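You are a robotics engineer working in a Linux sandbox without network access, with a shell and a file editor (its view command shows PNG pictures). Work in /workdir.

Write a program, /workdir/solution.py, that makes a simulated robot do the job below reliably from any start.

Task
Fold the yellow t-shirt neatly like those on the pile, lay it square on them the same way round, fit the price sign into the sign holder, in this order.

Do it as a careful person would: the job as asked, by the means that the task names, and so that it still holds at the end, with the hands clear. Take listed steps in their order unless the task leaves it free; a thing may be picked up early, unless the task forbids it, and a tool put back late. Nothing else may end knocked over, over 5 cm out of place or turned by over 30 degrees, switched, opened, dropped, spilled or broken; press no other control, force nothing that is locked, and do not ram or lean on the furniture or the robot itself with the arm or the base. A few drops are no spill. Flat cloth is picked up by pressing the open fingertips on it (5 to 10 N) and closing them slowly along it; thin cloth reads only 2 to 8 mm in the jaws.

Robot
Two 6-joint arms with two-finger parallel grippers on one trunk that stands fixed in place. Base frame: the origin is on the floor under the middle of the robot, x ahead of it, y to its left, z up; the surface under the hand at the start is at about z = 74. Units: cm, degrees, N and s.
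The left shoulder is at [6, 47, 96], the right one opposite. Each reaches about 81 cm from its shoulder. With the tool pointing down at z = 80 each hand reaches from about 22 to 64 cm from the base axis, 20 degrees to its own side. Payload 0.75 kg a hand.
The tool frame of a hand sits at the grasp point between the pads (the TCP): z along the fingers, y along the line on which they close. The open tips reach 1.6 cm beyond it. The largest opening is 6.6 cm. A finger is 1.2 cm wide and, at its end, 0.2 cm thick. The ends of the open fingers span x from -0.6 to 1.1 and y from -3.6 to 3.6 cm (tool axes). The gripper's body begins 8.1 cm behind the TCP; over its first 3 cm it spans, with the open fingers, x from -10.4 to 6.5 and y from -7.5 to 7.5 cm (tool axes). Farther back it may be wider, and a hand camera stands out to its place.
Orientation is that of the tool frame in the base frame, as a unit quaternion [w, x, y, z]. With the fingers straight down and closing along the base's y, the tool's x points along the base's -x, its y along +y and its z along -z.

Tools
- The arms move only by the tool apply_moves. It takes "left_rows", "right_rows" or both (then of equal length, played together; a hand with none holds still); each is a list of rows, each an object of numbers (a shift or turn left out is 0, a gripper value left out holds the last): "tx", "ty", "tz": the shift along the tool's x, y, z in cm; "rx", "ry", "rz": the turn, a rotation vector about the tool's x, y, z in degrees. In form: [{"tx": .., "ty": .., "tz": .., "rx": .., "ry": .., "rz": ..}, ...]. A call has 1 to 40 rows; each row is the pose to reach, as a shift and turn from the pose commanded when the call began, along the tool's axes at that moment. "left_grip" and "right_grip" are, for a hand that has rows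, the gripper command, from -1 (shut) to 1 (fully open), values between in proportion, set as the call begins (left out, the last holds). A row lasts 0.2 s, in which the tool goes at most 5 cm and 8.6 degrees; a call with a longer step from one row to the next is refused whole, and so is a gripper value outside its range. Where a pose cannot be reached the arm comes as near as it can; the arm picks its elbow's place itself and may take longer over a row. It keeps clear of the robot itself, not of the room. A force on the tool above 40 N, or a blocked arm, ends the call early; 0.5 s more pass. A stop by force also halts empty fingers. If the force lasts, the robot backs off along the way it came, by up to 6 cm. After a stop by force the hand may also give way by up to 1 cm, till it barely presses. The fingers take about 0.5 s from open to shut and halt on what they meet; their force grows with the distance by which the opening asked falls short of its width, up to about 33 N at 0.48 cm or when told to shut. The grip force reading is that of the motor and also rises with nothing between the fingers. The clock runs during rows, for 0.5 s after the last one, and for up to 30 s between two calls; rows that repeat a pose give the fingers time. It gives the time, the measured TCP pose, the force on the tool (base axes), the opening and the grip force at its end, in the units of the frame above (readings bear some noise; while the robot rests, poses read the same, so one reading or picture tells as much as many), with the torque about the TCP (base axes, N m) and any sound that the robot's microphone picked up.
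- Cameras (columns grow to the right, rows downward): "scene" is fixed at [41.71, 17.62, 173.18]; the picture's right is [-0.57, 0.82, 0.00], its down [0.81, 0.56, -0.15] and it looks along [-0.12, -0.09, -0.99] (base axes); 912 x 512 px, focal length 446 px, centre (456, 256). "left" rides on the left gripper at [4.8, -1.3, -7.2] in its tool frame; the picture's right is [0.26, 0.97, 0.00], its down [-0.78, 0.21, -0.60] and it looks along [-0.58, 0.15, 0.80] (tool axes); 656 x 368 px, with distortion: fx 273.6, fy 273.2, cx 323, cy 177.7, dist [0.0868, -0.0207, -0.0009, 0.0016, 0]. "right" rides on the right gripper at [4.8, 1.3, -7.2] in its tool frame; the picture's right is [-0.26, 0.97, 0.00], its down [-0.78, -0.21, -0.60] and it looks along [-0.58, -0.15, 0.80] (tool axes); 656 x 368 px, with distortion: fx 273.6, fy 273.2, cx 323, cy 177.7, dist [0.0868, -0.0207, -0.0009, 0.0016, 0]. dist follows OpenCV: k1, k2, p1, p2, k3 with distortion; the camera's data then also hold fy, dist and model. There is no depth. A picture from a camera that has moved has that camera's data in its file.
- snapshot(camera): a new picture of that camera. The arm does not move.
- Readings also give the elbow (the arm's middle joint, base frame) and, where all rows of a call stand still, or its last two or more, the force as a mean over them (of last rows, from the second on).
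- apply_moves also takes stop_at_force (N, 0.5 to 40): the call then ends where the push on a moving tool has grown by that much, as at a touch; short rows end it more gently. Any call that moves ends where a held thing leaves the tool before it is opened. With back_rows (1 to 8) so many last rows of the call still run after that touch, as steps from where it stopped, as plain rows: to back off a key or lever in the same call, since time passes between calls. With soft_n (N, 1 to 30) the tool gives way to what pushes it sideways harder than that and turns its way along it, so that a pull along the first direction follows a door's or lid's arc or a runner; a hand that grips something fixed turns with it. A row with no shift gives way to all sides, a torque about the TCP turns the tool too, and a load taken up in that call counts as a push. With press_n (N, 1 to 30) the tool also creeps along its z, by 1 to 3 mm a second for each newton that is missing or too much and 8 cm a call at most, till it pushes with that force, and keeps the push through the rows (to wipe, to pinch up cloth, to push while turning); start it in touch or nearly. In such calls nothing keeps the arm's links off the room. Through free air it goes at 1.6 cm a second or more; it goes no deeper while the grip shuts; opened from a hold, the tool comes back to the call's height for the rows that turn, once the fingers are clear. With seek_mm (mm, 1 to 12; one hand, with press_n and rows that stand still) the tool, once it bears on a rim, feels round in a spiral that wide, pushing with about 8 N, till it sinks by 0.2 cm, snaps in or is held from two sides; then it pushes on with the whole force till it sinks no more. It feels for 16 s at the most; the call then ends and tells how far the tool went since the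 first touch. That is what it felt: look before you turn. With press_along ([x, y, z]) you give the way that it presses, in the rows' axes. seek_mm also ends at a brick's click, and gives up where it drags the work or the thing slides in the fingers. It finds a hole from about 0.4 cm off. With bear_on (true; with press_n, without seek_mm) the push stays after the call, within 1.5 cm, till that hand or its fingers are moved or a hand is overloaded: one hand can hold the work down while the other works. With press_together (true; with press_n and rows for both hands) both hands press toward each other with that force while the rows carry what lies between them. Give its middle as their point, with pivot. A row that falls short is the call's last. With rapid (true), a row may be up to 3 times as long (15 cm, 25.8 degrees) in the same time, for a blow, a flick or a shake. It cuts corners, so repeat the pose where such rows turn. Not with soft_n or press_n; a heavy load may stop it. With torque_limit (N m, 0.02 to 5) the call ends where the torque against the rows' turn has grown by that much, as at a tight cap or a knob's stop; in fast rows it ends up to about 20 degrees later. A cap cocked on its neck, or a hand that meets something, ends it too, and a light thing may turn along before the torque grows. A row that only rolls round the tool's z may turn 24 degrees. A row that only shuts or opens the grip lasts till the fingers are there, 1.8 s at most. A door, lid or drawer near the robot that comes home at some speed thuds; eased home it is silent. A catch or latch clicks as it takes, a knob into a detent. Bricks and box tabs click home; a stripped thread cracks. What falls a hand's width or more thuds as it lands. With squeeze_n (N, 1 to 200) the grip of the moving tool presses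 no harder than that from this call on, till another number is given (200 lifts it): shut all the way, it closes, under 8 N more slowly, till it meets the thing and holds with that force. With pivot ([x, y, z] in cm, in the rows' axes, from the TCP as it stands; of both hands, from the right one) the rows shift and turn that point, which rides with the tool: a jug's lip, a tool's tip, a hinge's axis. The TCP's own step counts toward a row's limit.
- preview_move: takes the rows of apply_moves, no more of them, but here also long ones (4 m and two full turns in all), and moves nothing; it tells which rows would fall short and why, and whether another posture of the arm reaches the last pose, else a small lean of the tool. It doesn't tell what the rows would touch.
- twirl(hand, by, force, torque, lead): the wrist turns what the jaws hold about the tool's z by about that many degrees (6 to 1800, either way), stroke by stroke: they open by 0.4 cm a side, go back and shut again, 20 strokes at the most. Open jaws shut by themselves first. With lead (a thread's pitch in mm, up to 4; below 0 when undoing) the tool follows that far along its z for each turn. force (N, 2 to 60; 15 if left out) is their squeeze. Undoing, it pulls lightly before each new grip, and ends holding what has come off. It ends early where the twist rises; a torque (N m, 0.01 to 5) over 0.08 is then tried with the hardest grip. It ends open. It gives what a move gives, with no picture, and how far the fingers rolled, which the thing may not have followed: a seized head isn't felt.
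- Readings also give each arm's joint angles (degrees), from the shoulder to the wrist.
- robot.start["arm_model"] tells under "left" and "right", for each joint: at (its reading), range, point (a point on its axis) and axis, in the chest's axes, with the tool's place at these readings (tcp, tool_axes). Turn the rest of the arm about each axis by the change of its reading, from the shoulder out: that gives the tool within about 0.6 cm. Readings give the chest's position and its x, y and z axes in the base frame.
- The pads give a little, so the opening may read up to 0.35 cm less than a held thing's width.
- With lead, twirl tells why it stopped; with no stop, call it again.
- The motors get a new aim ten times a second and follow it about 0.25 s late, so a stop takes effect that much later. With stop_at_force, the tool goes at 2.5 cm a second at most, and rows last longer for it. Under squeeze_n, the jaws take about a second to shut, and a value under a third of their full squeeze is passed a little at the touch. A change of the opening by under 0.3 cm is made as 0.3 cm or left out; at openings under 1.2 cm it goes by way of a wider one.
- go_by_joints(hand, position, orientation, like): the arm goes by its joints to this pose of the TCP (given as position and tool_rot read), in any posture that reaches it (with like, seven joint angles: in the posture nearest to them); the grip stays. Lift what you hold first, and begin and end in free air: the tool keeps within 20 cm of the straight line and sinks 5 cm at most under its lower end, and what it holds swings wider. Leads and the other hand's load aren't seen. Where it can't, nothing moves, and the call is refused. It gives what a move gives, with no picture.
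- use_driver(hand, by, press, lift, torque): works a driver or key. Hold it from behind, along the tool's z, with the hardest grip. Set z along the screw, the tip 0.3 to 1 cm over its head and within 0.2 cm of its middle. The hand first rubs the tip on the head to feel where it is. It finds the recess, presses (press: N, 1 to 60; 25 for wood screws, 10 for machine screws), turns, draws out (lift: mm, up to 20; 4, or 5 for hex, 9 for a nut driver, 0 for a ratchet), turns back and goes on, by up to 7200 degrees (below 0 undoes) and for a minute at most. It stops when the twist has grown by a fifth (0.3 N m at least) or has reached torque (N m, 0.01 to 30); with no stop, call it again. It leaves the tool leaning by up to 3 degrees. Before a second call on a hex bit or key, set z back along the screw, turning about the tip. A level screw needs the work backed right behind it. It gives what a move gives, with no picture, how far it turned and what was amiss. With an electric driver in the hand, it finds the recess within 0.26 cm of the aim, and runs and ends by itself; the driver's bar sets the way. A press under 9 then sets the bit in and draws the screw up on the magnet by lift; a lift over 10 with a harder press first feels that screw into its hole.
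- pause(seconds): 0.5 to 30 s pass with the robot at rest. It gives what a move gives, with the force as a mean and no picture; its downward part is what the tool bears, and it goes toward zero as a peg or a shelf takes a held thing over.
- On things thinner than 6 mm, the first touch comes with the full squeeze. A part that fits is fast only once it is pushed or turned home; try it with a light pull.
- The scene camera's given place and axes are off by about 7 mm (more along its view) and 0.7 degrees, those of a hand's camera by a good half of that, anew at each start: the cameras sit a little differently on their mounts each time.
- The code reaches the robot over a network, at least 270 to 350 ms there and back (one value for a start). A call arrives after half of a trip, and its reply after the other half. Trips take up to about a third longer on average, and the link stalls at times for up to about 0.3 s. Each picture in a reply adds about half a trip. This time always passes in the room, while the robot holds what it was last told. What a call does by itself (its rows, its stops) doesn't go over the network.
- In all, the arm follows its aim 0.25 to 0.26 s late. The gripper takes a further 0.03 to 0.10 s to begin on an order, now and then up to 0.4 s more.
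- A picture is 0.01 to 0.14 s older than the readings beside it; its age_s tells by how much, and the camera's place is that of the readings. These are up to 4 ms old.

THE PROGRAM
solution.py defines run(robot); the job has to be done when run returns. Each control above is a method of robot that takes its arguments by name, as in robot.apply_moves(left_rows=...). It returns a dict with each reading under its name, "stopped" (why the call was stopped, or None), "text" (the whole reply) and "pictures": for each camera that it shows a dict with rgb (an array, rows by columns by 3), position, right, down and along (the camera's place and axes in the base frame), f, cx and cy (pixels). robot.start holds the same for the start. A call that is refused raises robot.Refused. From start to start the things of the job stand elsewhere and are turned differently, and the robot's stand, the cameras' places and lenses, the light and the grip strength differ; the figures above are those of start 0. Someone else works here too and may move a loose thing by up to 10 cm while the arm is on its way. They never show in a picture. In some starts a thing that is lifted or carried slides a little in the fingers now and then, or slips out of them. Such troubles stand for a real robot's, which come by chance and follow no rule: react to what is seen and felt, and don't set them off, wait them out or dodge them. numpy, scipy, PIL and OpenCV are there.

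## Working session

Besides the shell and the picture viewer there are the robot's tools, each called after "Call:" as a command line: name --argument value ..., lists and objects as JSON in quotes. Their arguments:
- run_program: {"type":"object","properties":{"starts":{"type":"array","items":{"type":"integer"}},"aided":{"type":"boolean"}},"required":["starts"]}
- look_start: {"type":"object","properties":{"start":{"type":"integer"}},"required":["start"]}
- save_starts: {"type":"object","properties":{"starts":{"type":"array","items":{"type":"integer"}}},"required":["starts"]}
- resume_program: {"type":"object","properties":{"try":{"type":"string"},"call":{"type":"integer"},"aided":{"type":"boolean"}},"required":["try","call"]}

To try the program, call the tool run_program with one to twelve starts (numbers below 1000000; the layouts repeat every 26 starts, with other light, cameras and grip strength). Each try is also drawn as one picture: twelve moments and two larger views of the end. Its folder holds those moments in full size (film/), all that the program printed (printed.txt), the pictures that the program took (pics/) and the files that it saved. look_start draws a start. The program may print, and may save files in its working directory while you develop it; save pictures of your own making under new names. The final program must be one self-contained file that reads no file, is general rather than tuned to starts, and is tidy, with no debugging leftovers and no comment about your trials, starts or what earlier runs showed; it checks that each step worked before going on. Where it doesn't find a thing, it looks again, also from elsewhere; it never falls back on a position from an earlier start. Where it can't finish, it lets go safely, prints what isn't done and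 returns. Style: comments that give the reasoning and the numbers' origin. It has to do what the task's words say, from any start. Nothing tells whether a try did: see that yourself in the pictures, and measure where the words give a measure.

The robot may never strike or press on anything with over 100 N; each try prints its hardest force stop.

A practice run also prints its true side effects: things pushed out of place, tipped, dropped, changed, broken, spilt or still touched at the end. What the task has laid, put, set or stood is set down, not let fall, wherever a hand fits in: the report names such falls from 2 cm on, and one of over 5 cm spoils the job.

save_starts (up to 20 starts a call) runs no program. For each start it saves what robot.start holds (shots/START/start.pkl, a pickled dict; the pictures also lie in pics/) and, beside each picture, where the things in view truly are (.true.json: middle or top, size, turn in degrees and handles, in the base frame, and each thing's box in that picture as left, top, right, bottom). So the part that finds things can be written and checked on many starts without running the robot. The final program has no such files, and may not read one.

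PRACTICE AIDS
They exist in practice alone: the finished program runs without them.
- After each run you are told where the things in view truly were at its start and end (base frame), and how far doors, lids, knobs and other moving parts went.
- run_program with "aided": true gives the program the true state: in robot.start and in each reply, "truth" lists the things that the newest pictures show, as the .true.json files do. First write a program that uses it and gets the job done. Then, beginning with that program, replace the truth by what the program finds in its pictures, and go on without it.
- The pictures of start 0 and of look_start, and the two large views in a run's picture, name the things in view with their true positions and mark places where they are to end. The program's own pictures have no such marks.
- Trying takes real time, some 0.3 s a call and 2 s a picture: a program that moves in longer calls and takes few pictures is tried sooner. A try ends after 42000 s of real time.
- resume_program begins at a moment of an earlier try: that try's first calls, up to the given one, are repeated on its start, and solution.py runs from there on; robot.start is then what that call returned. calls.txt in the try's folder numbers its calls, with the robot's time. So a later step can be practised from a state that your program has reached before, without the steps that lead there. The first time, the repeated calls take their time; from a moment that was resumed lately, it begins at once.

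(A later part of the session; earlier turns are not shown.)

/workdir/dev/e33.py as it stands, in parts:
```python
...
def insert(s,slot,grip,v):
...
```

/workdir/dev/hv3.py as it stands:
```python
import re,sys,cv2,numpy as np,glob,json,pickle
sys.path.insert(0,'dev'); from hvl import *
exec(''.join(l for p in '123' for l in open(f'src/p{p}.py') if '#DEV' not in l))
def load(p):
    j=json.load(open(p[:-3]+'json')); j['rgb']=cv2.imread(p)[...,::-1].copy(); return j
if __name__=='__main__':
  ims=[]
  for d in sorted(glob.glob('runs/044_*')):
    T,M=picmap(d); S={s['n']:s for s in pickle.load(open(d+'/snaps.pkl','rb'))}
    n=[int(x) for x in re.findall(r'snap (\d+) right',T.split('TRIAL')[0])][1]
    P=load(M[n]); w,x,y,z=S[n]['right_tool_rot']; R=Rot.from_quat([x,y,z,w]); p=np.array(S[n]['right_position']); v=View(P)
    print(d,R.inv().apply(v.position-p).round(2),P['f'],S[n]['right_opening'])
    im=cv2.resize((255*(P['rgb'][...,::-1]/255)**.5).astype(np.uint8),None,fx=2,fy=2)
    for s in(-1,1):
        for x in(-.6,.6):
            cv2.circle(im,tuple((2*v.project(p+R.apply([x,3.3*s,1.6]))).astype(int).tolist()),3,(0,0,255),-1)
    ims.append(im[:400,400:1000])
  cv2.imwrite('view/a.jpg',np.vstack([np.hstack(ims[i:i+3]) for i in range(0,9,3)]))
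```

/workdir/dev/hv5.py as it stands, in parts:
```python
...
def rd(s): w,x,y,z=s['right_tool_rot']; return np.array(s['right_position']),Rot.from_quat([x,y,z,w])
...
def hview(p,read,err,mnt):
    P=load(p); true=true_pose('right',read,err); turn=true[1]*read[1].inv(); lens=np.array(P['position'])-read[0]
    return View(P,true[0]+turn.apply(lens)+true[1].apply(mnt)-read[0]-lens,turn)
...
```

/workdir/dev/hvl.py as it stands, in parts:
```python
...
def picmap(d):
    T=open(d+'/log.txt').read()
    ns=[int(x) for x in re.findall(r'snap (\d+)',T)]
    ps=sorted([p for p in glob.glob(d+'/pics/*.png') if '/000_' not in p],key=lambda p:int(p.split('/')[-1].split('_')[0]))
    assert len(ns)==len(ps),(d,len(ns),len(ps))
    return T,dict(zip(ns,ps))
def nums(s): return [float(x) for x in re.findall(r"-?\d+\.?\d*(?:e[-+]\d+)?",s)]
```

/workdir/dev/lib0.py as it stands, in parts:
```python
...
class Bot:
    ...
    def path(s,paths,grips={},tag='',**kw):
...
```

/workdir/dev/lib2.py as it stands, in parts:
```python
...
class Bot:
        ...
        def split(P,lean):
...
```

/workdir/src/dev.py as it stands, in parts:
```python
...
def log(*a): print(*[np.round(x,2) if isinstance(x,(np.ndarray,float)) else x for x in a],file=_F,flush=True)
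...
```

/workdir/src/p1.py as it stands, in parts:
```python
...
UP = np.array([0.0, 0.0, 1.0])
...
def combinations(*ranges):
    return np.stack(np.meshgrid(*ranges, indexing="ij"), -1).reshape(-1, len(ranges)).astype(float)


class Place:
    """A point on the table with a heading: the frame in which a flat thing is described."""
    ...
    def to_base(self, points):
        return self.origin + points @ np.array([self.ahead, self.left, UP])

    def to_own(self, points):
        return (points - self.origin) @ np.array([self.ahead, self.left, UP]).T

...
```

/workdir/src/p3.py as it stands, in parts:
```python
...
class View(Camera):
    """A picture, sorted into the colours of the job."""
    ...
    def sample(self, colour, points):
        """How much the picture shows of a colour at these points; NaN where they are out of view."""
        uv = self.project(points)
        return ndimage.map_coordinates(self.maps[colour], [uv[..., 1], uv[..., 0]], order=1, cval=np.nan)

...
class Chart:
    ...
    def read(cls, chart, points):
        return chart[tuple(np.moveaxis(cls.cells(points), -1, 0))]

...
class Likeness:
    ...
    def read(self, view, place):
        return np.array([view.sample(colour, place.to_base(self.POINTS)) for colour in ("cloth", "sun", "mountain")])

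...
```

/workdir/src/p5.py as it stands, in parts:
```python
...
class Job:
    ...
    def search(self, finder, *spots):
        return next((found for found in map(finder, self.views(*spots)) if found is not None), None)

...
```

Call:
run_program --starts '[158,160,161,164,169,172,173,174,175,180,181,190]' --aided true

```text
start 158: the program ran to its end; ended at 1851 s after 1256 calls; force stops 0; side effects: none; picture: runs/045_start158/film.png
truly, at the start (base frame, cm): yellow t-shirt middle [53.9, 14.6, 77.2], its own corners (two of the hem, then the upper outer ends) [[45.9, 12.1, 74.2], [52.5, 14.8, 74.2], [60.0, 5.0, 74.1], [47.2, 21.2, 74.1]], the middle of its top edge [61.9, 13.2, 74.5], 19% lying open; price sign middle [37.7, -30.6, 76.5], turned -76.0 degrees; sign holder top [33.5, -19.0, 74.6], turned -90.0 degrees; folded yellow t-shirt middle [55.6, -19.7, 77.1], turned -88.0 degrees; folded yellow t-shirt middle [55.5, -19.4, 75.0], turned -91.0 degrees; lacquer tin middle [41.0, -46.0, 77.1], turned 0.0 degrees
truly, at the end (base frame, cm): yellow t-shirt middle [53.9, 14.6, 77.2], its own corners (two of the hem, then the upper outer ends) [[45.9, 12.1, 74.2], [52.5, 14.8, 74.2], [60.0, 5.0, 74.1], [47.2, 21.2, 74.1]], the middle of its top edge [61.9, 13.2, 74.5], 19% lying open; price sign middle [37.9, -30.6, 76.5], turned -76.0 degrees; sign holder top [33.5, -19.0, 74.6], turned -90.0 degrees; lacquer tin middle [41.0, -46.0, 77.1], turned 0.0 degrees; folded yellow t-shirt middle [55.6, -19.7, 77.1], turned -88.0 degrees; folded yellow t-shirt middle [55.5, -19.4, 75.0], turned -91.0 degrees; lacquer tin middle [42.0, -56.0, 77.1], turned 0.0 degrees; lacquer tin middle [40.5, -66.0, 77.1], turned 0.0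 degrees; striped napkin middle [45.9, 51.3, 76.5], its own corners [[38.1, 52.8, 74.1], [42.0, 45.0, 74.2], [41.5, 42.2, 74.1], [56.1, 55.6, 75.0]], 19% lying open; ink tin middle [75.0, -30.5, 77.1], turned -90.0 degrees

start 160: the program ran to its end; ended at 1823 s after 1294 calls; force stops 0; side effects: none; picture: runs/045_start160/film.png
truly, at the start (base frame, cm): yellow t-shirt middle [59.2, 42.2, 77.2], its own corners (two of the hem, then the upper outer ends) [[51.2, 40.0, 74.2], [57.9, 42.4, 74.2], [64.9, 32.3, 74.1], [52.9, 49.0, 74.1]], the middle of its top edge [67.2, 40.4, 74.5], 19% lying open; price sign middle [39.5, -7.9, 76.5], turned -74.0 degrees; sign holder top [38.5, 6.0, 74.6], turned -90.0 degrees; lacquer tin middle [46.0, -21.0, 77.1], turned 0.0 degrees; lacquer tin middle [47.0, -31.0, 77.1], turned 0.0 degrees
truly, at the end (base frame, cm): yellow t-shirt middle [59.2, 42.2, 77.2], its own corners (two of the hem, then the upper outer ends) [[51.2, 40.0, 74.2], [57.9, 42.4, 74.2], [64.9, 32.3, 74.1], [52.9, 49.0, 74.1]], the middle of its top edge [67.2, 40.4, 74.5], 19% lying open; price sign middle [39.6, -7.4, 76.5], turned -75.0 degrees; sign holder top [38.5, 6.0, 74.6], turned -90.0 degrees; lacquer tin middle [46.0, -21.0, 77.1], turned 0.0 degrees; lacquer tin middle [47.0, -31.0, 77.1], turned 0.0 degrees; folded yellow t-shirt middle [66.2, 11.4, 77.1], turned -86.0 degrees; lacquer tin middle [45.5, -41.0, 77.1], turned 0.0 degrees; folded yellow t-shirt middle [66.3, 12.0, 75.0], turned -89.0 degrees; striped napkin middle [50.9, 76.3, 76.5], its own corners [[43.1, 77.8, 74.1], [47.1, 70.0, 74.2], [46.5, 67.2, 74.1], [61.1, 80.6, 75.0]], 19% lying open; ink tin middle [80.0, -5.5, 77.1],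 turned -90.0 degrees

start 161: the program ran to its end; ended at 1805 s after 1278 calls; force stops 0; side effects: none; picture: runs/045_start161/film.png
truly, at the start (base frame, cm): yellow t-shirt middle [53.8, 39.2, 77.2], its own corners (two of the hem, then the upper outer ends) [[46.8, 34.7, 74.2], [52.4, 39.1, 74.2], [62.2, 31.6, 74.1], [45.6, 43.8, 74.1]], the middle of its top edge [61.9, 40.0, 74.5], 19% lying open; price sign middle [45.0, -11.0, 76.5], turned -122.0 degrees; sign holder top [38.5, 1.0, 74.6], turned -90.0 degrees; folded yellow t-shirt middle [58.0, 4.3, 77.1], turned -89.0 degrees; folded yellow t-shirt middle [57.8, 4.6, 75.0], turned -92.0 degrees; lacquer tin middle [46.0, -26.0, 77.1], turned 0.0 degrees; lacquer tin middle [47.0, -36.0, 77.1], turned 0.0 degrees
truly, at the end (base frame, cm): yellow t-shirt middle [53.8, 39.2, 77.2], its own corners (two of the hem, then the upper outer ends) [[46.8, 34.7, 74.2], [52.4, 39.1, 74.2], [62.2, 31.6, 74.1], [45.6, 43.8, 74.1]], the middle of its top edge [61.9, 40.0, 74.5], 19% lying open; price sign middle [45.5, -10.8, 76.5], turned -123.0 degrees; sign holder top [38.5, 1.0, 74.6], turned -90.0 degrees; lacquer tin middle [46.0, -26.0, 77.1], turned 0.0 degrees; folded yellow t-shirt middle [58.0, 4.3, 77.1], turned -89.0 degrees; folded yellow t-shirt middle [57.8, 4.6, 75.0], turned -92.0 degrees; lacquer tin middle [47.0, -36.0, 77.1], turned 0.0 degrees; lacquer tin middle [45.5, -46.0, 77.1], turned 0.0 degrees; ink tin middle [80.0, -10.5, 77.1], turned -90.0 degrees; striped napkin middle [50.9, 71.3, 76.5], its own corners [[43.1, 72.8, 74.1], [47.1, 65.0, 74.2], [46.5, 62.2, 74.1], [61.1, 75.6, 75.0]], 19% lying open

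start 164: the program ran to its end; ended at 1729 s after 1250 calls; force stops 0; side effects: none; picture: runs/045_start164/film.png
truly, at the start (base frame, cm): yellow t-shirt middle [55.2, 25.8, 77.2], its own corners (two of the hem, then the upper outer ends) [[47.1, 23.6, 74.2], [53.9, 26.1, 74.2], [60.9, 15.9, 74.1], [48.8, 32.7, 74.1]], the middle of its top edge [63.1, 24.0, 74.5], 19% lying open; price sign middle [31.2, -22.5, 76.5], turned -103.0 degrees; sign holder top [33.5, -14.0, 74.6], turned -90.0 degrees; folded yellow t-shirt middle [50.3, -16.3, 77.1], turned -74.0 degrees; folded yellow t-shirt middle [50.1, -15.5, 75.0], turned -77.0 degrees; lacquer tin middle [41.0, -41.0, 77.1], turned 0.0 degrees
truly, at the end (base frame, cm): yellow t-shirt middle [55.2, 25.8, 77.2], its own corners (two of the hem, then the upper outer ends) [[47.1, 23.6, 74.2], [53.9, 26.1, 74.2], [60.9, 15.9, 74.1], [48.8, 32.7, 74.1]], the middle of its top edge [63.1, 24.0, 74.5], 19% lying open; price sign middle [31.4, -22.6, 76.5], turned -103.0 degrees; sign holder top [33.5, -14.0, 74.6], turned -90.0 degrees; folded yellow t-shirt middle [50.3, -16.3, 77.1], turned -74.0 degrees; folded yellow t-shirt middle [50.1, -15.5, 75.0], turned -77.0 degrees; lacquer tin middle [41.0, -41.0, 77.1], turned 0.0 degrees; striped napkin middle [45.9, 56.3, 76.5], its own corners [[38.0, 57.8, 74.1], [42.0, 50.0, 74.2], [41.5, 47.3, 74.1], [56.0, 60.6, 75.0]], 19% lying open

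start 169: the program ran to its end; ended at 1875 s after 1280 calls; force stops 0; side effects: none; picture: runs/045_start169/film.png
truly, at the start (base frame, cm): yellow t-shirt middle [61.2, 29.7, 77.2], its own corners (two of the hem, then the upper outer ends) [[52.9, 30.2, 74.2], [60.0, 30.4, 74.2], [63.5, 18.5, 74.1], [57.3, 38.2, 74.1]], the middle of its top edge [68.2, 25.5, 74.5], 19% lying open; price sign middle [45.5, -14.4, 76.5], turned -102.0 degrees; sign holder top [38.5, -4.0, 74.6], turned -90.0 degrees; folded yellow t-shirt middle [59.2, 3.4, 77.1], turned -117.0 degrees; folded yellow t-shirt middle [59.0, 4.3, 75.0], turned -119.0 degrees; lacquer tin middle [46.0, -31.0, 77.1], turned 0.0 degrees; lacquer tin middle [47.0, -41.0, 77.1], turned 0.0 degrees
truly, at the end (base frame, cm): yellow t-shirt middle [61.2, 29.7, 77.2], its own corners (two of the hem, then the upper outer ends) [[52.9, 30.2, 74.2], [60.0, 30.4, 74.2], [63.5, 18.5, 74.1], [57.3, 38.2, 74.1]], the middle of its top edge [68.2, 25.5, 74.5], 19% lying open; price sign middle [46.1, -13.5, 76.5], turned -104.0 degrees; sign holder top [38.5, -4.0, 74.6], turned -90.0 degrees; lacquer tin middle [46.0, -31.0, 77.1], turned 0.0 degrees; folded yellow t-shirt middle [59.2, 3.4, 77.1], turned -117.0 degrees; folded yellow t-shirt middle [59.0, 4.3, 75.0], turned -119.0 degrees; lacquer tin middle [47.0, -41.0, 77.1], turned 0.0 degrees; ink tin middle [80.0, -15.5, 77.1], turned -90.0 degrees; lacquer tin middle [45.5, -51.0, 77.1], turned 0.0 degrees; striped napkin middle [50.9, 66.3, 76.5], its own corners [[43.1, 67.8, 74.1], [47.1, 60.0, 74.2], [46.5, 57.2, 74.1], [61.1, 70.6, 75.0]], 19% lying open

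start 172: the program ran to its end; ended at 1887 s after 1277 calls; force stops 0; side effects: none; picture: runs/045_start172/film.png
truly, at the start (base frame, cm): yellow t-shirt middle [57.1, 33.7, 77.2], its own corners (two of the hem, then the upper outer ends) [[49.6, 30.0, 74.2], [55.8, 33.7, 74.2], [64.6, 25.2, 74.1], [49.5, 39.1, 74.1]], the middle of its top edge [65.2, 33.5, 74.5], 19% lying open; price sign middle [32.4, -7.5, 76.5], turned -120.0 degrees; sign holder top [33.5, 1.0, 74.6], turned -90.0 degrees; folded yellow t-shirt middle [56.0, -2.8, 77.1], turned -91.0 degrees; folded yellow t-shirt middle [55.9, -2.7, 75.0], turned -94.0 degrees; lacquer tin middle [41.0, -26.0, 77.1], turned 0.0 degrees; lacquer tin middle [42.0, -36.0, 77.1], turned 0.0 degrees
truly, at the end (base frame, cm): yellow t-shirt middle [57.1, 33.7, 77.2], its own corners (two of the hem, then the upper outer ends) [[49.6, 30.0, 74.2], [55.8, 33.7, 74.2], [64.6, 25.2, 74.1], [49.5, 39.1, 74.1]], the middle of its top edge [65.2, 33.5, 74.5], 19% lying open; price sign middle [32.5, -7.5, 76.5], turned -120.0 degrees; sign holder top [33.5, 1.0, 74.6], turned -90.0 degrees; lacquer tin middle [41.0, -26.0, 77.1], turned 0.0 degrees; folded yellow t-shirt middle [56.0, -2.8, 77.1], turned -91.0 degrees; folded yellow t-shirt middle [55.9, -2.7, 75.0], turned -94.0 degrees; lacquer tin middle [42.0, -36.0, 77.1], turned 0.0 degrees; striped napkin middle [45.9, 71.3, 76.5], its own corners [[38.1, 72.8, 74.1], [42.1, 65.0, 74.2], [41.5, 62.2, 74.1], [56.1, 75.6, 75.0]], 19% lying open; lacquer tin middle [40.5, -46.0, 77.1], turned 0.0 degrees; ink tin middle [75.0, -10.5, 77.1], turned -90.0 degrees

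start 173: the program ran to its end; ended at 972 s after 647 calls; force stops 0; side effects: none; picture: runs/045_start173/film.png
truly, at the start (base frame, cm): yellow t-shirt middle [64.7, 35.2, 77.2], its own corners (two of the hem, then the upper outer ends) [[57.7, 30.7, 74.2], [63.3, 35.1, 74.2], [73.1, 27.6, 74.1], [56.5, 39.8, 74.1]], the middle of its top edge [72.8, 36.0, 74.5], 19% lying open; price sign middle [47.5, -8.2, 76.5], turned -71.0 degrees; sign holder top [43.5, -4.0, 74.6], turned -90.0 degrees; lacquer tin middle [51.0, -31.0, 77.1], turned 0.0 degrees; folded yellow t-shirt middle [65.8, -3.8, 77.1], turned -95.0 degrees; folded yellow t-shirt middle [65.6, -3.9, 75.0], turned -98.0 degrees; lacquer tin middle [52.0, -41.0, 77.1], turned 0.0 degrees
truly, at the end (base frame, cm): yellow t-shirt middle [64.7, 35.2, 77.2], its own corners (two of the hem, then the upper outer ends) [[57.7, 30.7, 74.2], [63.3, 35.1, 74.2], [73.1, 27.6, 74.1], [56.5, 39.8, 74.1]], the middle of its top edge [72.8, 36.0, 74.5], 19% lying open; price sign middle [49.9, -7.2, 74.6], turned -75.0 degrees; sign holder top [43.5, -4.0, 74.6], turned -90.0 degrees; lacquer tin middle [50.5, -51.0, 77.1], turned 0.0 degrees; striped napkin middle [55.9, 66.3, 76.5], its own corners [[48.1, 67.8, 74.1], [52.1, 60.0, 74.2], [51.5, 57.2, 74.1], [66.1, 70.6, 75.0]], 19% lying open; lacquer tin middle [52.0, -41.0, 77.1], turned 0.0 degrees

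start 174: the program ran to its end; ended at 1873 s after 1290 calls; force stops 0; side effects: none; picture: runs/045_start174/film.png
truly, at the start (base frame, cm): yellow t-shirt middle [56.0, 39.6, 77.2], its own corners (two of the hem, then the upper outer ends) [[47.8, 38.0, 74.2], [54.7, 40.0, 74.2], [61.0, 29.4, 74.1], [50.0, 46.9, 74.1]], the middle of its top edge [63.8, 37.4, 74.5], 19% lying open; price sign middle [50.3, -12.2, 76.5], turned -67.0 degrees; sign holder top [43.5, 1.0, 74.6], turned -90.0 degrees; lacquer tin middle [51.0, -26.0, 77.1], turned 0.0 degrees; folded yellow t-shirt middle [65.9, 6.9, 77.1], turned -109.0 degrees; lacquer tin middle [52.0, -36.0, 77.1], turned 0.0 degrees; folded yellow t-shirt middle [65.7, 7.5, 75.0], turned -112.0 degrees
truly, at the end (base frame, cm): yellow t-shirt middle [56.0, 39.6, 77.2], its own corners (two of the hem, then the upper outer ends) [[47.8, 38.0, 74.2], [54.7, 40.0, 74.2], [61.0, 29.4, 74.1], [50.0, 46.9, 74.1]], the middle of its top edge [63.8, 37.4, 74.5], 19% lying open; price sign middle [50.6, -12.1, 76.5], turned -68.0 degrees; sign holder top [43.5, 1.0, 74.6], turned -90.0 degrees; folded yellow t-shirt middle [65.9, 6.9, 77.1], turned -109.0 degrees; folded yellow t-shirt middle [65.7, 7.5, 75.0], turned -112.0 degrees; striped napkin middle [55.9, 71.3, 76.5], its own corners [[48.0, 72.8, 74.1], [52.0, 65.0, 74.2], [51.5, 62.3, 74.1], [66.0, 75.6, 75.0]], 19% lying open

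start 175: the program ran to its end; ended at 1059 s after 700 calls; force stops 1, the hardest at 40 N; side effects: none; picture: runs/045_start175/film.png
truly, at the start (base frame, cm): yellow t-shirt middle [60.5, 17.1, 77.2], its own corners (two of the hem, then the upper outer ends) [[52.3, 16.2, 74.2], [59.3, 17.6, 74.2], [64.7, 6.5, 74.1], [55.3, 24.9, 74.1]], the middle of its top edge [68.1, 14.2, 74.5], 19% lying open; price sign middle [34.6, -15.6, 76.5], turned -66.0 degrees; sign holder top [38.5, -14.0, 74.6], turned -90.0 degrees; folded yellow t-shirt middle [57.4, -16.0, 77.1], turned -83.0 degrees; folded yellow t-shirt middle [57.5, -15.3, 75.0], turned -86.0 degrees; lacquer tin middle [46.0, -41.0, 77.1], turned 0.0 degrees
truly, at the end (base frame, cm): yellow t-shirt middle [60.5, 17.1, 77.2], its own corners (two of the hem, then the upper outer ends) [[52.3, 16.2, 74.2], [59.3, 17.6, 74.2], [64.7, 6.5, 74.1], [55.3, 24.9, 74.1]], the middle of its top edge [68.1, 14.2, 74.5], 19% lying open; price sign middle [38.0, -13.9, 77.1], turned -90.0 degrees; sign holder top [38.5, -14.0, 74.6], turned -90.0 degrees; lacquer tin middle [45.5, -61.0, 77.1], turned 0.0 degrees; lacquer tin middle [47.0, -51.0, 77.1], turned 0.0 degrees; striped napkin middle [50.9, 56.3, 76.5], its own corners [[43.1, 57.8, 74.1], [47.0, 50.0, 74.2], [46.5, 47.2, 74.1], [61.1, 60.6, 75.0]], 19% lying open; lacquer tin middle [46.0, -41.0, 77.1], turned 0.0 degrees

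start 180: the program ran to its end; ended at 1853 s after 1278 calls; force stops 0; side effects: none; picture: runs/045_start180/film.png
truly, at the start (base frame, cm): yellow t-shirt middle [50.4, 37.1, 77.2], its own corners (two of the hem, then the upper outer ends) [[42.1, 37.0, 74.2], [49.2, 37.7, 74.2], [53.4, 26.1, 74.1], [46.0, 45.3, 74.1]], the middle of its top edge [57.7, 33.3, 74.5], 19% lying open; price sign middle [44.4, -10.8, 76.5], turned -124.0 degrees; sign holder top [33.5, 1.0, 74.6], turned -90.0 degrees; folded yellow t-shirt middle [55.8, 6.0, 77.1], turned -88.0 degrees; lacquer tin middle [41.0, -26.0, 77.1], turned 0.0 degrees; folded yellow t-shirt middle [55.7, 6.4, 75.0], turned -90.0 degrees; lacquer tin middle [42.0, -36.0, 77.1], turned 0.0 degrees; striped napkin middle [45.9, 71.3, 76.5], its own corners [[38.0, 72.8, 74.1], [42.0, 65.0, 74.2], [41.5, 62.3, 74.1], [56.0, 75.6, 75.0]], 19% lying open; cinnamon tin middle [65.0, 60.0, 76.3], turned -90.0 degrees; chocolate pack middle [65.0, 65.5, 76.5], turned 0.0 degrees
truly, at the end (base frame, cm): yellow t-shirt middle [50.4, 37.1, 77.2], its own corners (two of the hem, then the upper outer ends) [[42.1, 37.0, 74.2], [49.2, 37.7, 74.2], [53.4, 26.1, 74.1], [46.0, 45.3, 74.1]], the middle of its top edge [57.7, 33.3, 74.5], 19% lying open; price sign middle [44.7, -10.5, 76.5], turned -125.0 degrees; sign holder top [33.5, 1.0, 74.6], turned -90.0 degrees; lacquer tin middle [41.0, -26.0, 77.1], turned 0.0 degrees; folded yellow t-shirt middle [55.8, 6.0, 77.1], turned -88.0 degrees; folded yellow t-shirt middle [55.7, 6.4, 75.0], turned -90.0 degrees; lacquer tin middle [42.0, -36.0, 77.1], turned 0.0 degrees; ink tin middle [75.0, -10.5, 77.1], turned -90.0 degrees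; lacquer tin middle [40.5, -46.0, 77.1], turned 0.0 degrees; striped napkin middle [45.9, 71.3, 76.5], its own corners [[38.0, 72.8, 74.1], [42.0, 65.0, 74.2], [41.5, 62.3, 74.1], [56.0, 75.6, 75.0]], 19% lying open

start 181: the program ran to its end; ended at 1771 s after 1243 calls; force stops 0; side effects: none; picture: runs/045_start181/film.png
truly, at the start (base frame, cm): yellow t-shirt middle [57.1, 24.5, 77.2], its own corners (two of the hem, then the upper outer ends) [[48.9, 25.7, 74.2], [56.0, 25.3, 74.2], [58.5, 13.2, 74.1], [54.0, 33.3, 74.1]], the middle of its top edge [63.7, 19.8, 74.5], 19% lying open; price sign middle [46.6, -17.8, 76.5], turned -70.0 degrees; sign holder top [43.5, -4.0, 74.6], turned -90.0 degrees; lacquer tin middle [51.0, -31.0, 77.1], turned 0.0 degrees; folded yellow t-shirt middle [64.4, -1.7, 77.1], turned -67.0 degrees; folded yellow t-shirt middle [64.1, -1.4, 75.0], turned -70.0 degrees
truly, at the end (base frame, cm): yellow t-shirt middle [57.1, 24.5, 77.2], its own corners (two of the hem, then the upper outer ends) [[48.9, 25.7, 74.2], [56.0, 25.3, 74.2], [58.5, 13.2, 74.1], [54.0, 33.3, 74.1]], the middle of its top edge [63.7, 19.8, 74.5], 19% lying open; price sign middle [46.5, -17.3, 76.5], turned -71.0 degrees; sign holder top [43.5, -4.0, 74.6], turned -90.0 degrees; lacquer tin middle [51.0, -31.0, 77.1], turned 0.0 degrees; lacquer tin middle [52.0, -41.0, 77.1], turned 0.0 degrees; folded yellow t-shirt middle [64.4, -1.7, 77.1], turned -67.0 degrees; folded yellow t-shirt middle [64.1, -1.4, 75.0], turned -70.0 degrees; lacquer tin middle [50.5, -51.0, 77.1], turned 0.0 degrees; ink tin middle [85.0, -15.5, 77.1], turned -90.0 degrees; striped napkin middle [55.9, 66.3, 76.5], its own corners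 [[48.0, 67.8, 74.1], [52.0, 60.0, 74.2], [51.5, 57.3, 74.1], [66.0, 70.6, 75.0]], 19% lying open

start 190: the program ran to its end; ended at 312 s after 214 calls; force stops 0; side effects: none; picture: runs/045_start190/film.png
truly, at the start (base frame, cm): yellow t-shirt middle [55.2, 25.8, 77.2], its own corners (two of the hem, then the upper outer ends) [[47.1, 23.6, 74.2], [53.9, 26.0, 74.2], [60.9, 15.9, 74.1], [48.8, 32.6, 74.1]], the middle of its top edge [63.1, 24.0, 74.5], 19% lying open; price sign middle [31.2, -22.5, 76.5], turned -103.0 degrees; sign holder top [33.5, -14.0, 74.6], turned -90.0 degrees; folded yellow t-shirt middle [50.3, -16.3, 77.1], turned -74.0 degrees; folded yellow t-shirt middle [50.1, -15.5, 75.0], turned -77.0 degrees; lacquer tin middle [41.0, -41.0, 77.1], turned 0.0 degrees; lacquer tin middle [42.0, -51.0, 77.1], turned 0.0 degrees; ink tin middle [75.0, -25.5, 77.1], turned -90.0 degrees
truly, at the end (base frame, cm): yellow t-shirt middle [55.2, 25.8, 77.2], its own corners (two of the hem, then the upper outer ends) [[47.1, 23.6, 74.2], [53.9, 26.0, 74.2], [60.9, 15.9, 74.1], [48.8, 32.6, 74.1]], the middle of its top edge [63.1, 24.0, 74.5], 19% lying open; price sign middle [33.4, -13.9, 77.7], turned -90.0 degrees; sign holder top [33.5, -14.0, 74.6], turned -90.0 degrees; lacquer tin middle [40.5, -61.0, 77.1], turned 0.0 degrees; lacquer tin middle [42.0, -51.0, 77.1], turned 0.0 degrees; striped napkin middle [45.9, 56.3, 76.5], its own corners [[38.1, 57.8, 74.1], [42.0, 50.0, 74.2], [41.5, 47.2, 74.1], [56.1, 60.6, 75.0]], 19% lying open; lacquer tin middle [41.0, -41.0, 77.1], turned 0.0 degrees
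```

```bash
cd /workdir; cat > dev/s45.py <<'E'
import re,sys,numpy as np,glob,collections
sys.path.insert(0,'dev'); from hvl import *
np.set_printoptions(suppress=True,linewidth=220,precision=2)
A=collections.defaultdict(list)
for d in sorted(glob.glob(f'runs/{sys.argv[1]}_*')):
    T=open(d+'/log.txt').read(); E=[]
    for blk in T.split('TRIAL')[1:]:
        L=blk.split('\n'); k,n,ba,bl=nums(L[0]); g=lambda p:[nums(l) for l in L if l.startswith(p)]
        if not g('TS end'): continue
        o,e,ft=g('TS over')[0],g('TS end')[0],np.array(g('FT')); fr=(g('TS free') or [None])[0]
        ok=bool(fr) and fr[2]<77.25; A[int(n)].append((ok,d[14:],int(k),np.array(o),np.array(e),fr,ft,g('SEATED')))
        if o[4]<3: E.append(np.array(o[:3])-ft[0]-(ba,bl,2.5))
    print(d[14:],[T.count(x) for x in('TRIAL','LOST','STAND UP','TROUBLE','thud','MOUNT')],re.findall('MOUNT.*',T)[-1],np.mean(E,0),np.std(E,0))
for n in sorted(A):
    R=A[n]; print('V',n,sum(r[0] for r in R),'/',len(R),'lean',sum(r[0] and r[5][4]>3 for r in R),'steps',np.bincount([len(r[6])-2 for r in R if r[0]]),'over',np.mean([r[6][0] for r in R],0),np.std([r[6][0] for r in R],0))
    for r in R:
        if not r[0]: print('   ',*r[1:6],r[7],r[6][[0,1,-1]].ravel(),len(r[6]))
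E
python3 dev/s45.py 045; grep -h TROUBLE runs/045*/log.txt
```

```text
158 [18, 0, 0, 0, 0, 1] MOUNT [ 0.58  0.39 -1.16] [0.75 0.82] [ 0.18 -0.04 -0.07] [0.04 0.02 0.02]
160 [18, 0, 0, 0, 0, 1] MOUNT [-0.62 -0.    0.45] [0.58 0.86] [ 0.   -0.15  0.08] [0.13 0.03 0.02]
161 [18, 0, 0, 0, 0, 1] MOUNT [-0.17 -0.29  0.16] [0.81 0.93] [-0.12  0.17  0.03] [0.07 0.03 0.02]
164 [18, 0, 0, 0, 0, 1] MOUNT [ 0.62 -0.32 -0.31] [0.54 0.9 ] [ 0.09 -0.02 -0.08] [0.05 0.03 0.05]
169 [18, 0, 0, 0, 0, 1] MOUNT [ 0.34 -0.35 -0.39] [0.85 0.92] [ 0.15 -0.02 -0.04] [0.02 0.03 0.02]
172 [18, 0, 0, 0, 0, 1] MOUNT [ 0.11 -0.09  0.36] [0.66 0.82] [ 0.08  0.08 -0.01] [0.07 0.03 0.03]
173 [9, 0, 0, 1, 0, 1] MOUNT [-0.21 -0.07  0.17] [0.9  0.94] [-0.11  0.18 -0.02] [0.07 0.03 0.01]
174 [18, 0, 0, 0, 0, 1] MOUNT [-0.13  0.28 -0.03] [0.63 0.86] [ 0.18 -0.21  0.03] [0.09 0.04 0.03]
175 [10, 1, 0, 1, 0, 1] MOUNT [ 0.21  0.19 -0.34] [0.69 0.81] [ 0.26 -0.08  0.01] [0.09 0.04 0.03]
180 [18, 0, 0, 0, 0, 1] MOUNT [ 0.24  0.54 -0.44] [0.59 0.89] [0.1 0.1 0.2] [0.11 0.02 0.04]
181 [18, 0, 0, 0, 0, 1] MOUNT [ 0.12 -0.06  0.51] [0.91 0.95] [-0.13  0.21  0.02] [0.06 0.04 0.07]
190 [3, 0, 0, 1, 0, 1] MOUNT [ 0.75 -0.14 -0.53] [0.55 0.87] nan nan
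V 0 29 / 30 lean 0 steps [ 7 22] over [ 0.   -0.01 75.84] [0.07 0.09 0.1 ]
    169 8 [  0.4   0.2  78.5 -91.    0. ] [  0.1   0.1  78.1 -90.    9. ] [-0.0, 0.1, 77.7, -89.0, 18.0] [[0.0, -0.04, 0.0]] [ 0.1   0.02 76.04  0.09  0.04 76.03 -0.32  0.03 75.49] 3
V 1 31 / 31 lean 10 steps [13 18] over [-0.03 -0.09 75.86] [0.07 0.07 0.09]
V 2 29 / 30 lean 9 steps [11 11  5  1  1] over [ 0.13 -0.22 76.02] [0.05 0.07 0.08]
    180 3 [  0.2   0.1  78.6 -91.    8. ] [ -0.1   0.3  78.  -92.   14. ] [-0.2, 0.5, 77.7, -88.0, 23.0] [[-0.57, 0.94, 0.0]] [ 0.07 -0.17 75.89  0.13 -0.26 75.56 -0.22 -0.09 75.1 ] 3
V 3 27 / 31 lean 14 steps [ 7 10  5  3  1  1] over [ 0.24 -0.27 76.18] [0.06 0.08 0.12]
    160 14 [  0.2   0.2  78.6 -90.   12. ] [ -0.1   0.4  77.8 -89.   20. ] [-0.1, 0.6, 77.7, -87.0, 24.0] [[-0.56, 0.91, 0.0]] [ 0.26 -0.16 76.    0.41 -0.11 75.65 -0.16  0.01 74.91] 3
    172 8 [  0.2   0.2  78.6 -89.   12. ] [ -0.2   0.4  77.7 -88.   20. ] [-0.3, 0.6, 77.7, -86.0, 23.0] [[-0.29, 1.22, 0.0]] [ 0.28 -0.21 76.14  0.32 -0.14 75.77 -0.16 -0.04 75.15] 3
    180 10 [  0.1   0.1  78.8 -90.   11. ] [ -0.3   0.3  77.7 -90.   18. ] [-0.3, 0.6, 77.7, -87.0, 22.0] [[-0.67, 1.04, 0.0]] [ 0.22 -0.36 76.16  0.27 -0.31 75.47 -0.25 -0.17 74.8 ] 3
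    180 16 [  0.1   0.2  78.9 -91.   12. ] [ -0.2   0.4  77.8 -91.   16. ] [-0.4, 0.6, 77.7, -86.0, 22.0] [[-0.83, 0.87, 0.0]] [ 0.2  -0.48 76.23  0.22 -0.48 75.45 -0.17 -0.29 75.02] 3
V 4 29 / 31 lean 2 steps [13 11  3  2] over [-0.01  0.03 75.84] [0.09 0.08 0.09]
    175 0 [  0.5  -0.2  78.5 -90.    1. ] [  0.4   0.1  78.  -91.   13. ] [0.2, 0.1, 77.7, -90.0, 19.0] [[-1.25, 0.26, 0.0]] [ 0.1  -0.15 75.95  0.08 -0.13 75.94  0.02  0.09 75.28] 6
    175 6 [  0.3  -0.2  78.5 -90.    2. ] [ -0.3   0.1  78.4 -90.    1. ] None [] [ 0.04 -0.16 75.99 -0.06 -0.16 75.96 -0.61  0.15 75.83] 10
V 5 29 / 31 lean 20 steps [13 11  3  1  0  1] over [ 0.01 -0.18 75.9 ] [0.05 0.07 0.07]
    181 1 [ -0.2   0.7  78.4 -91.   11. ] [ -0.3   0.9  78.5 -90.   15. ] None [] [-0.03 -0.16 75.87 -0.04 -0.19 75.83 -0.11  0.08 75.82] 8
    181 13 [ -0.1   0.6  78.3 -91.   11. ] [ -0.3   0.9  78.5 -89.   15. ] None [] [ 0.1  -0.19 76.02  0.13 -0.18 75.99 -0.15  0.11 76.06] 8
TROUBLE the arm cannot set the sign down
TROUBLE the sign is not to be seen
TROUBLE the arm cannot set the sign down
numpy/_core/fromnumeric.py:3860: RuntimeWarning: Mean of empty slice.
  return _methods._mean(a, axis=axis, dtype=dtype,
numpy/_core/_methods.py:144: RuntimeWarning: invalid value encountered in scalar divide
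  ret = ret.dtype.type(ret / rcount)
numpy/_core/_methods.py:222: RuntimeWarning: Degrees of freedom <= 0 for slice
  ret = _var(a, axis=axis, dtype=dtype, out=out, ddof=ddof,
numpy/_core/_methods.py:180: RuntimeWarning: invalid value encountered in divide
  arrmean = um.true_divide(arrmean, div, out=arrmean,
numpy/_core/_methods.py:214: RuntimeWarning: invalid value encountered in scalar divide
  ret = ret.dtype.type(ret / rcount)
```

```bash
cd /workdir; for s in 173 175 190; do echo == $s; grep -B16 TROUBLE runs/045_start$s/log.txt | cut -c1-150; done; grep -h "force" runs/045_start175/log.txt | cut -c1-250; cat > dev/hv10.py <<'E'
import sys; sys.path.insert(0,'dev')
from hv3 import *
ims=[]
for st,k in[(169,8),(169,9),(175,0),(190,2),(190,1),(180,3)]:
    T,M=picmap(f'runs/045_start{st}'); blk=T.split('TRIAL')[k+1]; n=int(re.findall(r'snap (\d+)',blk)[2]); v=View(load(M[n]))
    im=(255*(cv2.imread(M[n])/255)**.6).astype(np.uint8); g=cv2.cvtColor((255*v.maps['sign top']).astype(np.uint8),8); ims.append(np.vstack([im[:280,200:480],g[:280,200:480]]))
cv2.imwrite('view/a.jpg',np.hstack(ims))
E
python3 dev/hv10.py
```

```text
== 173
[627 straddle t=940.5 w=788] r [43.7 -4.4 82.6] e[-0.7  0.1  0.2] F[0 1 2] o4.48 g0.0 q[ 48   1  78 -43] 
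[628 straddle t=942.4 w=789] r [43.7 -4.7 80.4] e[-0.7  0.   0.1] F[1 1 1] o4.48 g0.2 q[ 51   1  75 -43] 
[629 straddle t=944.1 w=790] r [43.7 -4.7 78.9] e[-0.7 -0.   0.1] F[0 0 0] o4.48 g0.0 q[ 51   1  74 -43] 
[630 straddle t=945.4 w=791] r [43.7 -4.7 78.7] e[-0.6 -0.1  0.1] F[0 1 1] o4.48 g0.1 q[ 51   1  73 -43] 
[631 shut_on_sign t=946.7 w=792] r [43.7 -4.7 78.7] e[-0.6 -0.1  0.1] F[-2 -2  5] o1.08 g30.9 q[ 51   1  73 -43] 
[632 rise t=948.2 w=794] r [43.6 -4.8 79.2] e[-0.7 -0.1 -0.4] F[-5 -5  1] o1.08 g30.9 q[ 50   1  76 -43] 
[633 rise t=949.5 w=795] r [43.6 -4.8 79.6] e[-0.8 -0.2 -1. ] F[-3 -2 -2] o1.08 g30.3 q[ 49   1  77 -43] 
[634 rise t=950.9 w=796] r [43.7 -4.8 80.6] e[-0.8 -0.3 -1.4] F[-4 -3  0] o1.08 g31.4 q[ 47   1  79 -43] 
[635 rise t=952.6 w=798] r [43.4 -5.1 81.2] e[-1.1 -0.7 -2.9] F[-1 -1 -2] o1.08 g31.3 q[ 46   1  82 -43] 
  snap 636 right ([43.2, -4.5, 79.6], -91.0, 3) ([65.6, -3.9], -8.0) ([65.8, -3.8], -5.0)
TS out [-0.5  0.3 79.6] -91.0 3
[637 main t=954.6 w=800] r [46.5 -9.  81.6] e[-1.1 -0.3 -2.5] F[ 7  5 -1] o1.08 g30.8 q[ 50   1  80 -66] 
[638 set_down t=956.1 w=801] r [47.7 -8.5 82.8] e[-0.9 -0.  -0.4] F[-6 -6  0] o1.08 g31.1 q[ 46   1  81 -67] 
[639 set_down t=958.0 w=803] r [47.8 -8.6 80.2] e[-0.7  0.1  0.2] F[ 0  1 10] o1.08 g30.9 q[ 49   1  76 -67] 
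[640 set_down t=959.4 w=804] r [48.  -8.5 80. ] e[-0.3  0.3  1.4] F[ 1  0 18] o1.11 g31.1 q[ 50   0  75 -67] 
[641 set_down t=961.3 w=806] r [47.7 -8.7 79.9] e[-0.6  0.1  1.4] F[-1  0  3] o1.08 g31.1 q[ 50   1  75 -67] 
TROUBLE the arm cannot set the sign down
== 175
SEATED None
LOST
[687 release t=1030.3 w=875] r [ 38.4 -15.7  84.4] e[-0.  -0.1 -0.1] F[1 0 0] o6.57 g0.1 q[ 93   3  60 -46] 
[688 release t=1031.8 w=876] r [ 38.1 -15.9  91.3] e[-0.3 -0.3 -2.2] F[-1  0 -2] o6.57 g0.1 q[ 86   3  74 -46] 
[689 park t=1032.9 w=877] r [ 38.1 -15.9  93.8] e[-0.2 -0.3 -2.3] F[ 0  0 -2] o6.57 g0.0 q[ 83   3  78 -46] 
[690 park t=1035.4 w=878] r [ 32.8 -61.8 109.2] e[ 0.5 -0.2 -0.8] F[ 4 -2  2] o6.57 g0.0 q[94  3 96  0] 
  snap 691 scene ('own', [[52.3, 16.2, 74.2], [59.3, 17.6, 74.2], [64.7, 6.5, 74.1], [55.3, 24.9, 74.1]], [68.1, 14.2, 74.5], 84.4)
[692 views t=1040.7 w=882] r [ 21.6 -29.2 111.6] e[-0.2 -0.4 -0.4] F[-1 -2 -2] o6.57 g0.1 q[107   3  92   0] 
  snap 693 right ([38.0, -13.9, 77.1], -90.0, 16)
[694 park t=1043.8 w=885] r [ 32.2 -61.3 109.6] e[-0.1  0.2 -0.4] F[-3  1 -2] o6.57 g0.1 q[95  3 96  0] 
[695 views t=1048.0 w=888] r [ 25.  -32.8 111.6] e[-0.3 -0.3 -0.4] F[-2 -2 -2] o6.57 g0.0 q[107   3  92   0] 
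  snap 696 right ([38.0, -13.9, 77.1], -90.0, 16)
[697 park t=1050.8 w=891] r [ 32.1 -61.3 109.6] e[-0.2  0.2 -0.4] F[-2  1 -2] o6.57 g0.0 q[95  3 96  0] 
[698 views t=1055.8 w=894] r [ 25.7 -20.4 111.5] e[-0.2 -0.4 -0.5] F[-1 -3 -2] o6.57 g0.1 q[92  3 90  0] 
  snap 699 right ([38.0, -13.9, 77.1], -90.0, 16)
[700 park t=1059.1 w=897] r [ 32.5 -61.6 109.8] e[ 0.2 -0.  -0.2] F[2 0 1] o6.57 g0.1 q[94  3 96  0] 
TROUBLE the sign is not to be seen
== 190
[194 straddle t=279.9 w=261] r [ 33.6 -14.   82.7] e[-0.1 -0.1 -0.2] F[0 0 1] o4.49 g0.0 q[ 99   3  55 -44] 
[195 straddle t=281.9 w=262] r [ 33.4 -14.3  80.4] e[-0.2 -0.1 -0.2] F[0 1 2] o4.49 g0.0 q[101   3  51 -44] 
[196 straddle t=283.6 w=263] r [ 33.5 -14.3  79. ] e[-0.2 -0.1 -0.2] F[0 1 1] o4.49 g0.0 q[101   3  49 -44] 
[197 straddle t=284.8 w=264] r [ 33.4 -14.4  78.8] e[-0.2 -0.1 -0.2] F[0 1 1] o4.49 g0.0 q[102   3  48 -44] 
[198 shut_on_sign t=286.0 w=265] r [ 33.4 -14.4  78.7] e[-0.2 -0.1 -0.2] F[-2 -2  5] o1.09 g30.0 q[102   3  48 -44] 
[199 rise t=287.4 w=267] r [ 33.2 -14.5  78.8] e[-0.4 -0.2 -1.2] F[ 2  6 -2] o1.09 g29.7 q[101   3  49 -44] 
[200 rise t=289.0 w=268] r [ 33.2 -14.5  79.3] e[-0.5 -0.3 -2. ] F[ 4  6 -8] o1.09 g29.9 q[100   3  51 -43] 
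[201 rise t=290.4 w=270] r [ 33.2 -14.9  80.9] e[-0.6 -0.8 -2.2] F[ 0 -1 -2] o1.09 g29.9 q[100   3  55 -43] 
[202 rise t=291.8 w=271] r [ 33.5 -14.4  82.6] e[-0.5 -0.8 -2.3] F[ 1  0 -3] o1.09 g30.1 q[ 98   3  58 -43] 
  snap 203 right ([33.6, -13.7, 79.3], -90.0, 0) ([50.3, -16.3], 16.0) ([50.1, -15.5], 13.0)
TS out [ 0.3 -0.1 79.3] -90.0 0
[204 main t=294.0 w=274] r [ 30.4 -22.8  82.8] e[-0.5 -0.1 -1.2] F[ 2  2 -2] o1.09 g29.8 q[119   3  49 -37] 
[205 set_down t=295.7 w=276] r [ 31.1 -22.6  81.9] e[-0.2 -0.1 -0.1] F[0 0 2] o1.09 g30.2 q[119   3  45 -37] 
[206 set_down t=297.3 w=278] r [ 31.3 -22.6  79.8] e[0.  0.  0.2] F[ 1 -1  9] o1.09 g29.9 q[120   3  42 -37] 
[207 set_down t=298.8 w=279] r [ 31.4 -22.5  79.6] e[0.4 0.3 1. ] F[-4 -3 28] o1.09 g30.0 q[120   4  40 -37] 
[208 set_down t=300.6 w=281] r [ 31.  -22.8  79.6] e[-0.  -0.1  1.1] F[1 1 3] o1.09 g30.1 q[120   4  41 -37] 
TROUBLE the arm cannot set the sign down
[442 leave_sign t=661.3 w=580] r [ 34.1 -15.6  77.6] e[-0.8 -0.2 -0.4] F[0 0 0] o3.67 g0.1 q[100   4  50 -67] ['stopped in row 1 (right hand): the force on the tool passed its limit at 40 N (the readings are from after the stop); the commanded pose i
```

View /workdir/view/a.jpg

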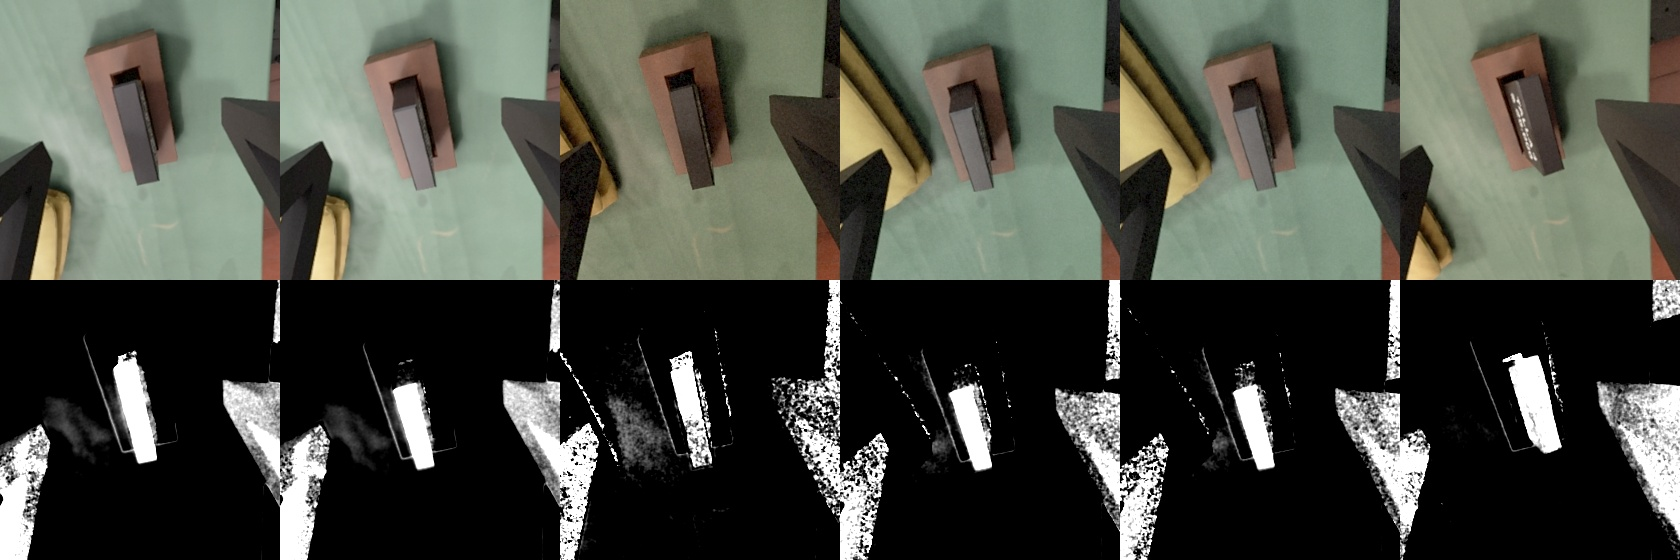

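```bash
cd /workdir; cat > dev/hv11.py <<'E'
import sys,os; sys.path.insert(0,'dev')
from hv5 import *
for d in sorted(glob.glob('runs/045_*')):
    T,M=picmap(d); S={s['n']:s for s in pickle.load(open(d+'/snaps.pkl','rb'))}; err=np.array(nums(re.search('CAL.*',T).group(0))[-4:]); mt=np.array(nums(re.search('MOUNT.*',T).group(0))[:3]); G=[]; Z=[]
    for blk in T.split('TRIAL')[1:]:
        if 'SEATED' not in blk: continue
        L=blk.split('SEATED')[0].split('\n'); g=lambda p:[nums(l) for l in L if l.startswith(p)]
        n=int(g('  snap')[-2][0]); cl=g('CLOSE')[0]; fr=g('TS free')[0]; v=hview(M[n],rd(S[n]),err,mt); h=Place(cl[2:4],cl[4])
        if nums(L[0])[1]<2: Z.append([x[2] for x in g('FT')[1:]])
        if len(g('CLOSE')[1])<3: print('   none',fr); continue
        c=g('CLOSE')[1]; t=Place(c[2:4],c[4]); P=[t.to_base(combinations(np.array([.25,.35,.45])*s-2.5,(-.3,-.1,.1,.3),[79.6])) for s in(1,-1)]
        row=[*h.to_own(t.origin)[:2],c[0],*[np.mean(v.sample(k,P[0])-v.sample(k,P[1])) for k in('light','sign top')]]
        if fr[2]>77.25: print('   jam',fr,np.array(row))
        elif fr[4]<3: G.append(row)
    print(d[14:],np.min(G,0),np.max(G,0),np.round(sum([z+[0] for z in Z],[]),1))
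E
python3 dev/hv11.py
```

```text
158 [-0.3  -0.2   0.66  1.01  0.95] [0.1  0.   0.72 1.35 1.  ] [75.6 74.6  0.  76.  74.8  0.  76.  74.6  0.  75.9 74.8  0.  75.8 74.7  0.  76.  74.8  0. ]
   jam [-0.1, 0.6, 77.7, -87.0, 24.0] [-0.48  0.91  0.52  0.9   1.  ]
160 [-1.   -0.    0.63 -0.05  0.22] [0.1  0.2  0.67 1.   0.54] [75.8 74.6  0.  75.6 74.5  0.  75.9 74.5  0.  75.6 74.5  0.  75.8 74.6  0.  75.7 74.5  0. ]
161 [-0.21 -0.2   0.67  0.93  0.01] [0.2  0.02 0.77 1.31 0.77] [75.7 74.6  0.  75.8 74.6  0.  75.8 74.6  0.  75.8 74.6  0.  75.8 74.6  0.  76.  74.6  0. ]
164 [-0.21 -0.19  0.75  1.04  0.95] [0.09 0.1  0.85 1.3  1.  ] [74.7  0.  74.7  0.  74.8  0.  75.9 74.7  0.  75.8 74.7  0.  75.9 74.7  0. ]
   jam [-0.0, 0.1, 77.7, -89.0, 18.0] [ 0.    0.    0.68 -0.05  0.  ]
169 [-0.2  -0.1   0.72  1.28  0.84] [0.   0.1  0.83 1.48 1.  ] [74.6  0.  74.7  0.  76.  75.5  0.  74.7  0.  75.9 74.6  0.  74.7  0. ]
   jam [-0.3, 0.6, 77.7, -86.0, 23.0] [-0.28  1.2   0.53 -0.02 -0.03]
172 [-0.4  -0.2   0.63  1.49  0.92] [-0.    0.1   0.68  1.87  1.  ] [74.6  0.  75.8 74.6  0.  75.8 74.7  0.  75.8 74.6  0.  74.7  0.  75.8 74.6  0. ]
173 [-0.21 -0.3   0.68  1.27  1.  ] [-0.   -0.1   0.71  1.58  1.  ] [75.8 74.6  0.  75.9 74.6  0.  74.7  0. ]
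174 [-0.41 -0.12  0.57  1.06  0.19] [-0.09  0.19  0.64  1.52  0.36] [74.8  0.  75.8 74.5  0.  75.8 75.2  0.  75.7 74.6  0.  75.7 74.5  0.  75.8 74.6  0. ]
   jam [0.2, 0.1, 77.7, -90.0, 19.0] [-1.3   0.29  0.57 -2.16  0.77]
   none [0.1, 0.5, 77.1, -90.0, 16.0]
175 [-0.4  -0.2   0.67  0.99  0.98] [-0.1  -0.1   0.7   1.38  1.  ] [75.9 74.7  0.  75.7 74.7  0.  75.9 74.6  0.  74.7  0. ]
   jam [-0.2, 0.5, 77.7, -88.0, 23.0] [-0.54  0.94  0.54  1.01  0.33]
   jam [-0.3, 0.6, 77.7, -87.0, 22.0] [-0.73  1.05  0.59  1.44  0.76]
   jam [-0.4, 0.6, 77.7, -86.0, 22.0] [-0.82  0.88  0.56  1.25  0.98]
180 [-0.29 -0.19  0.64  0.94  0.79] [0.02 0.22 0.71 1.21 1.  ] [75.6 74.4  0.  74.9  0.  74.8  0.  74.5  0.  74.7  0.  75.5 74.4  0. ]
181 [-0.2  -0.31  0.63  0.77  0.63] [0.21 0.01 0.69 1.33 0.9 ] [74.5  0.  74.6  0.  75.8 74.5  0.  75.8 74.6  0.  74.7  0.  75.2  0. ]
190 [-0.21 -0.19  0.74  1.19  0.81] [-0.11 -0.09  0.78  1.27  0.89] []
```

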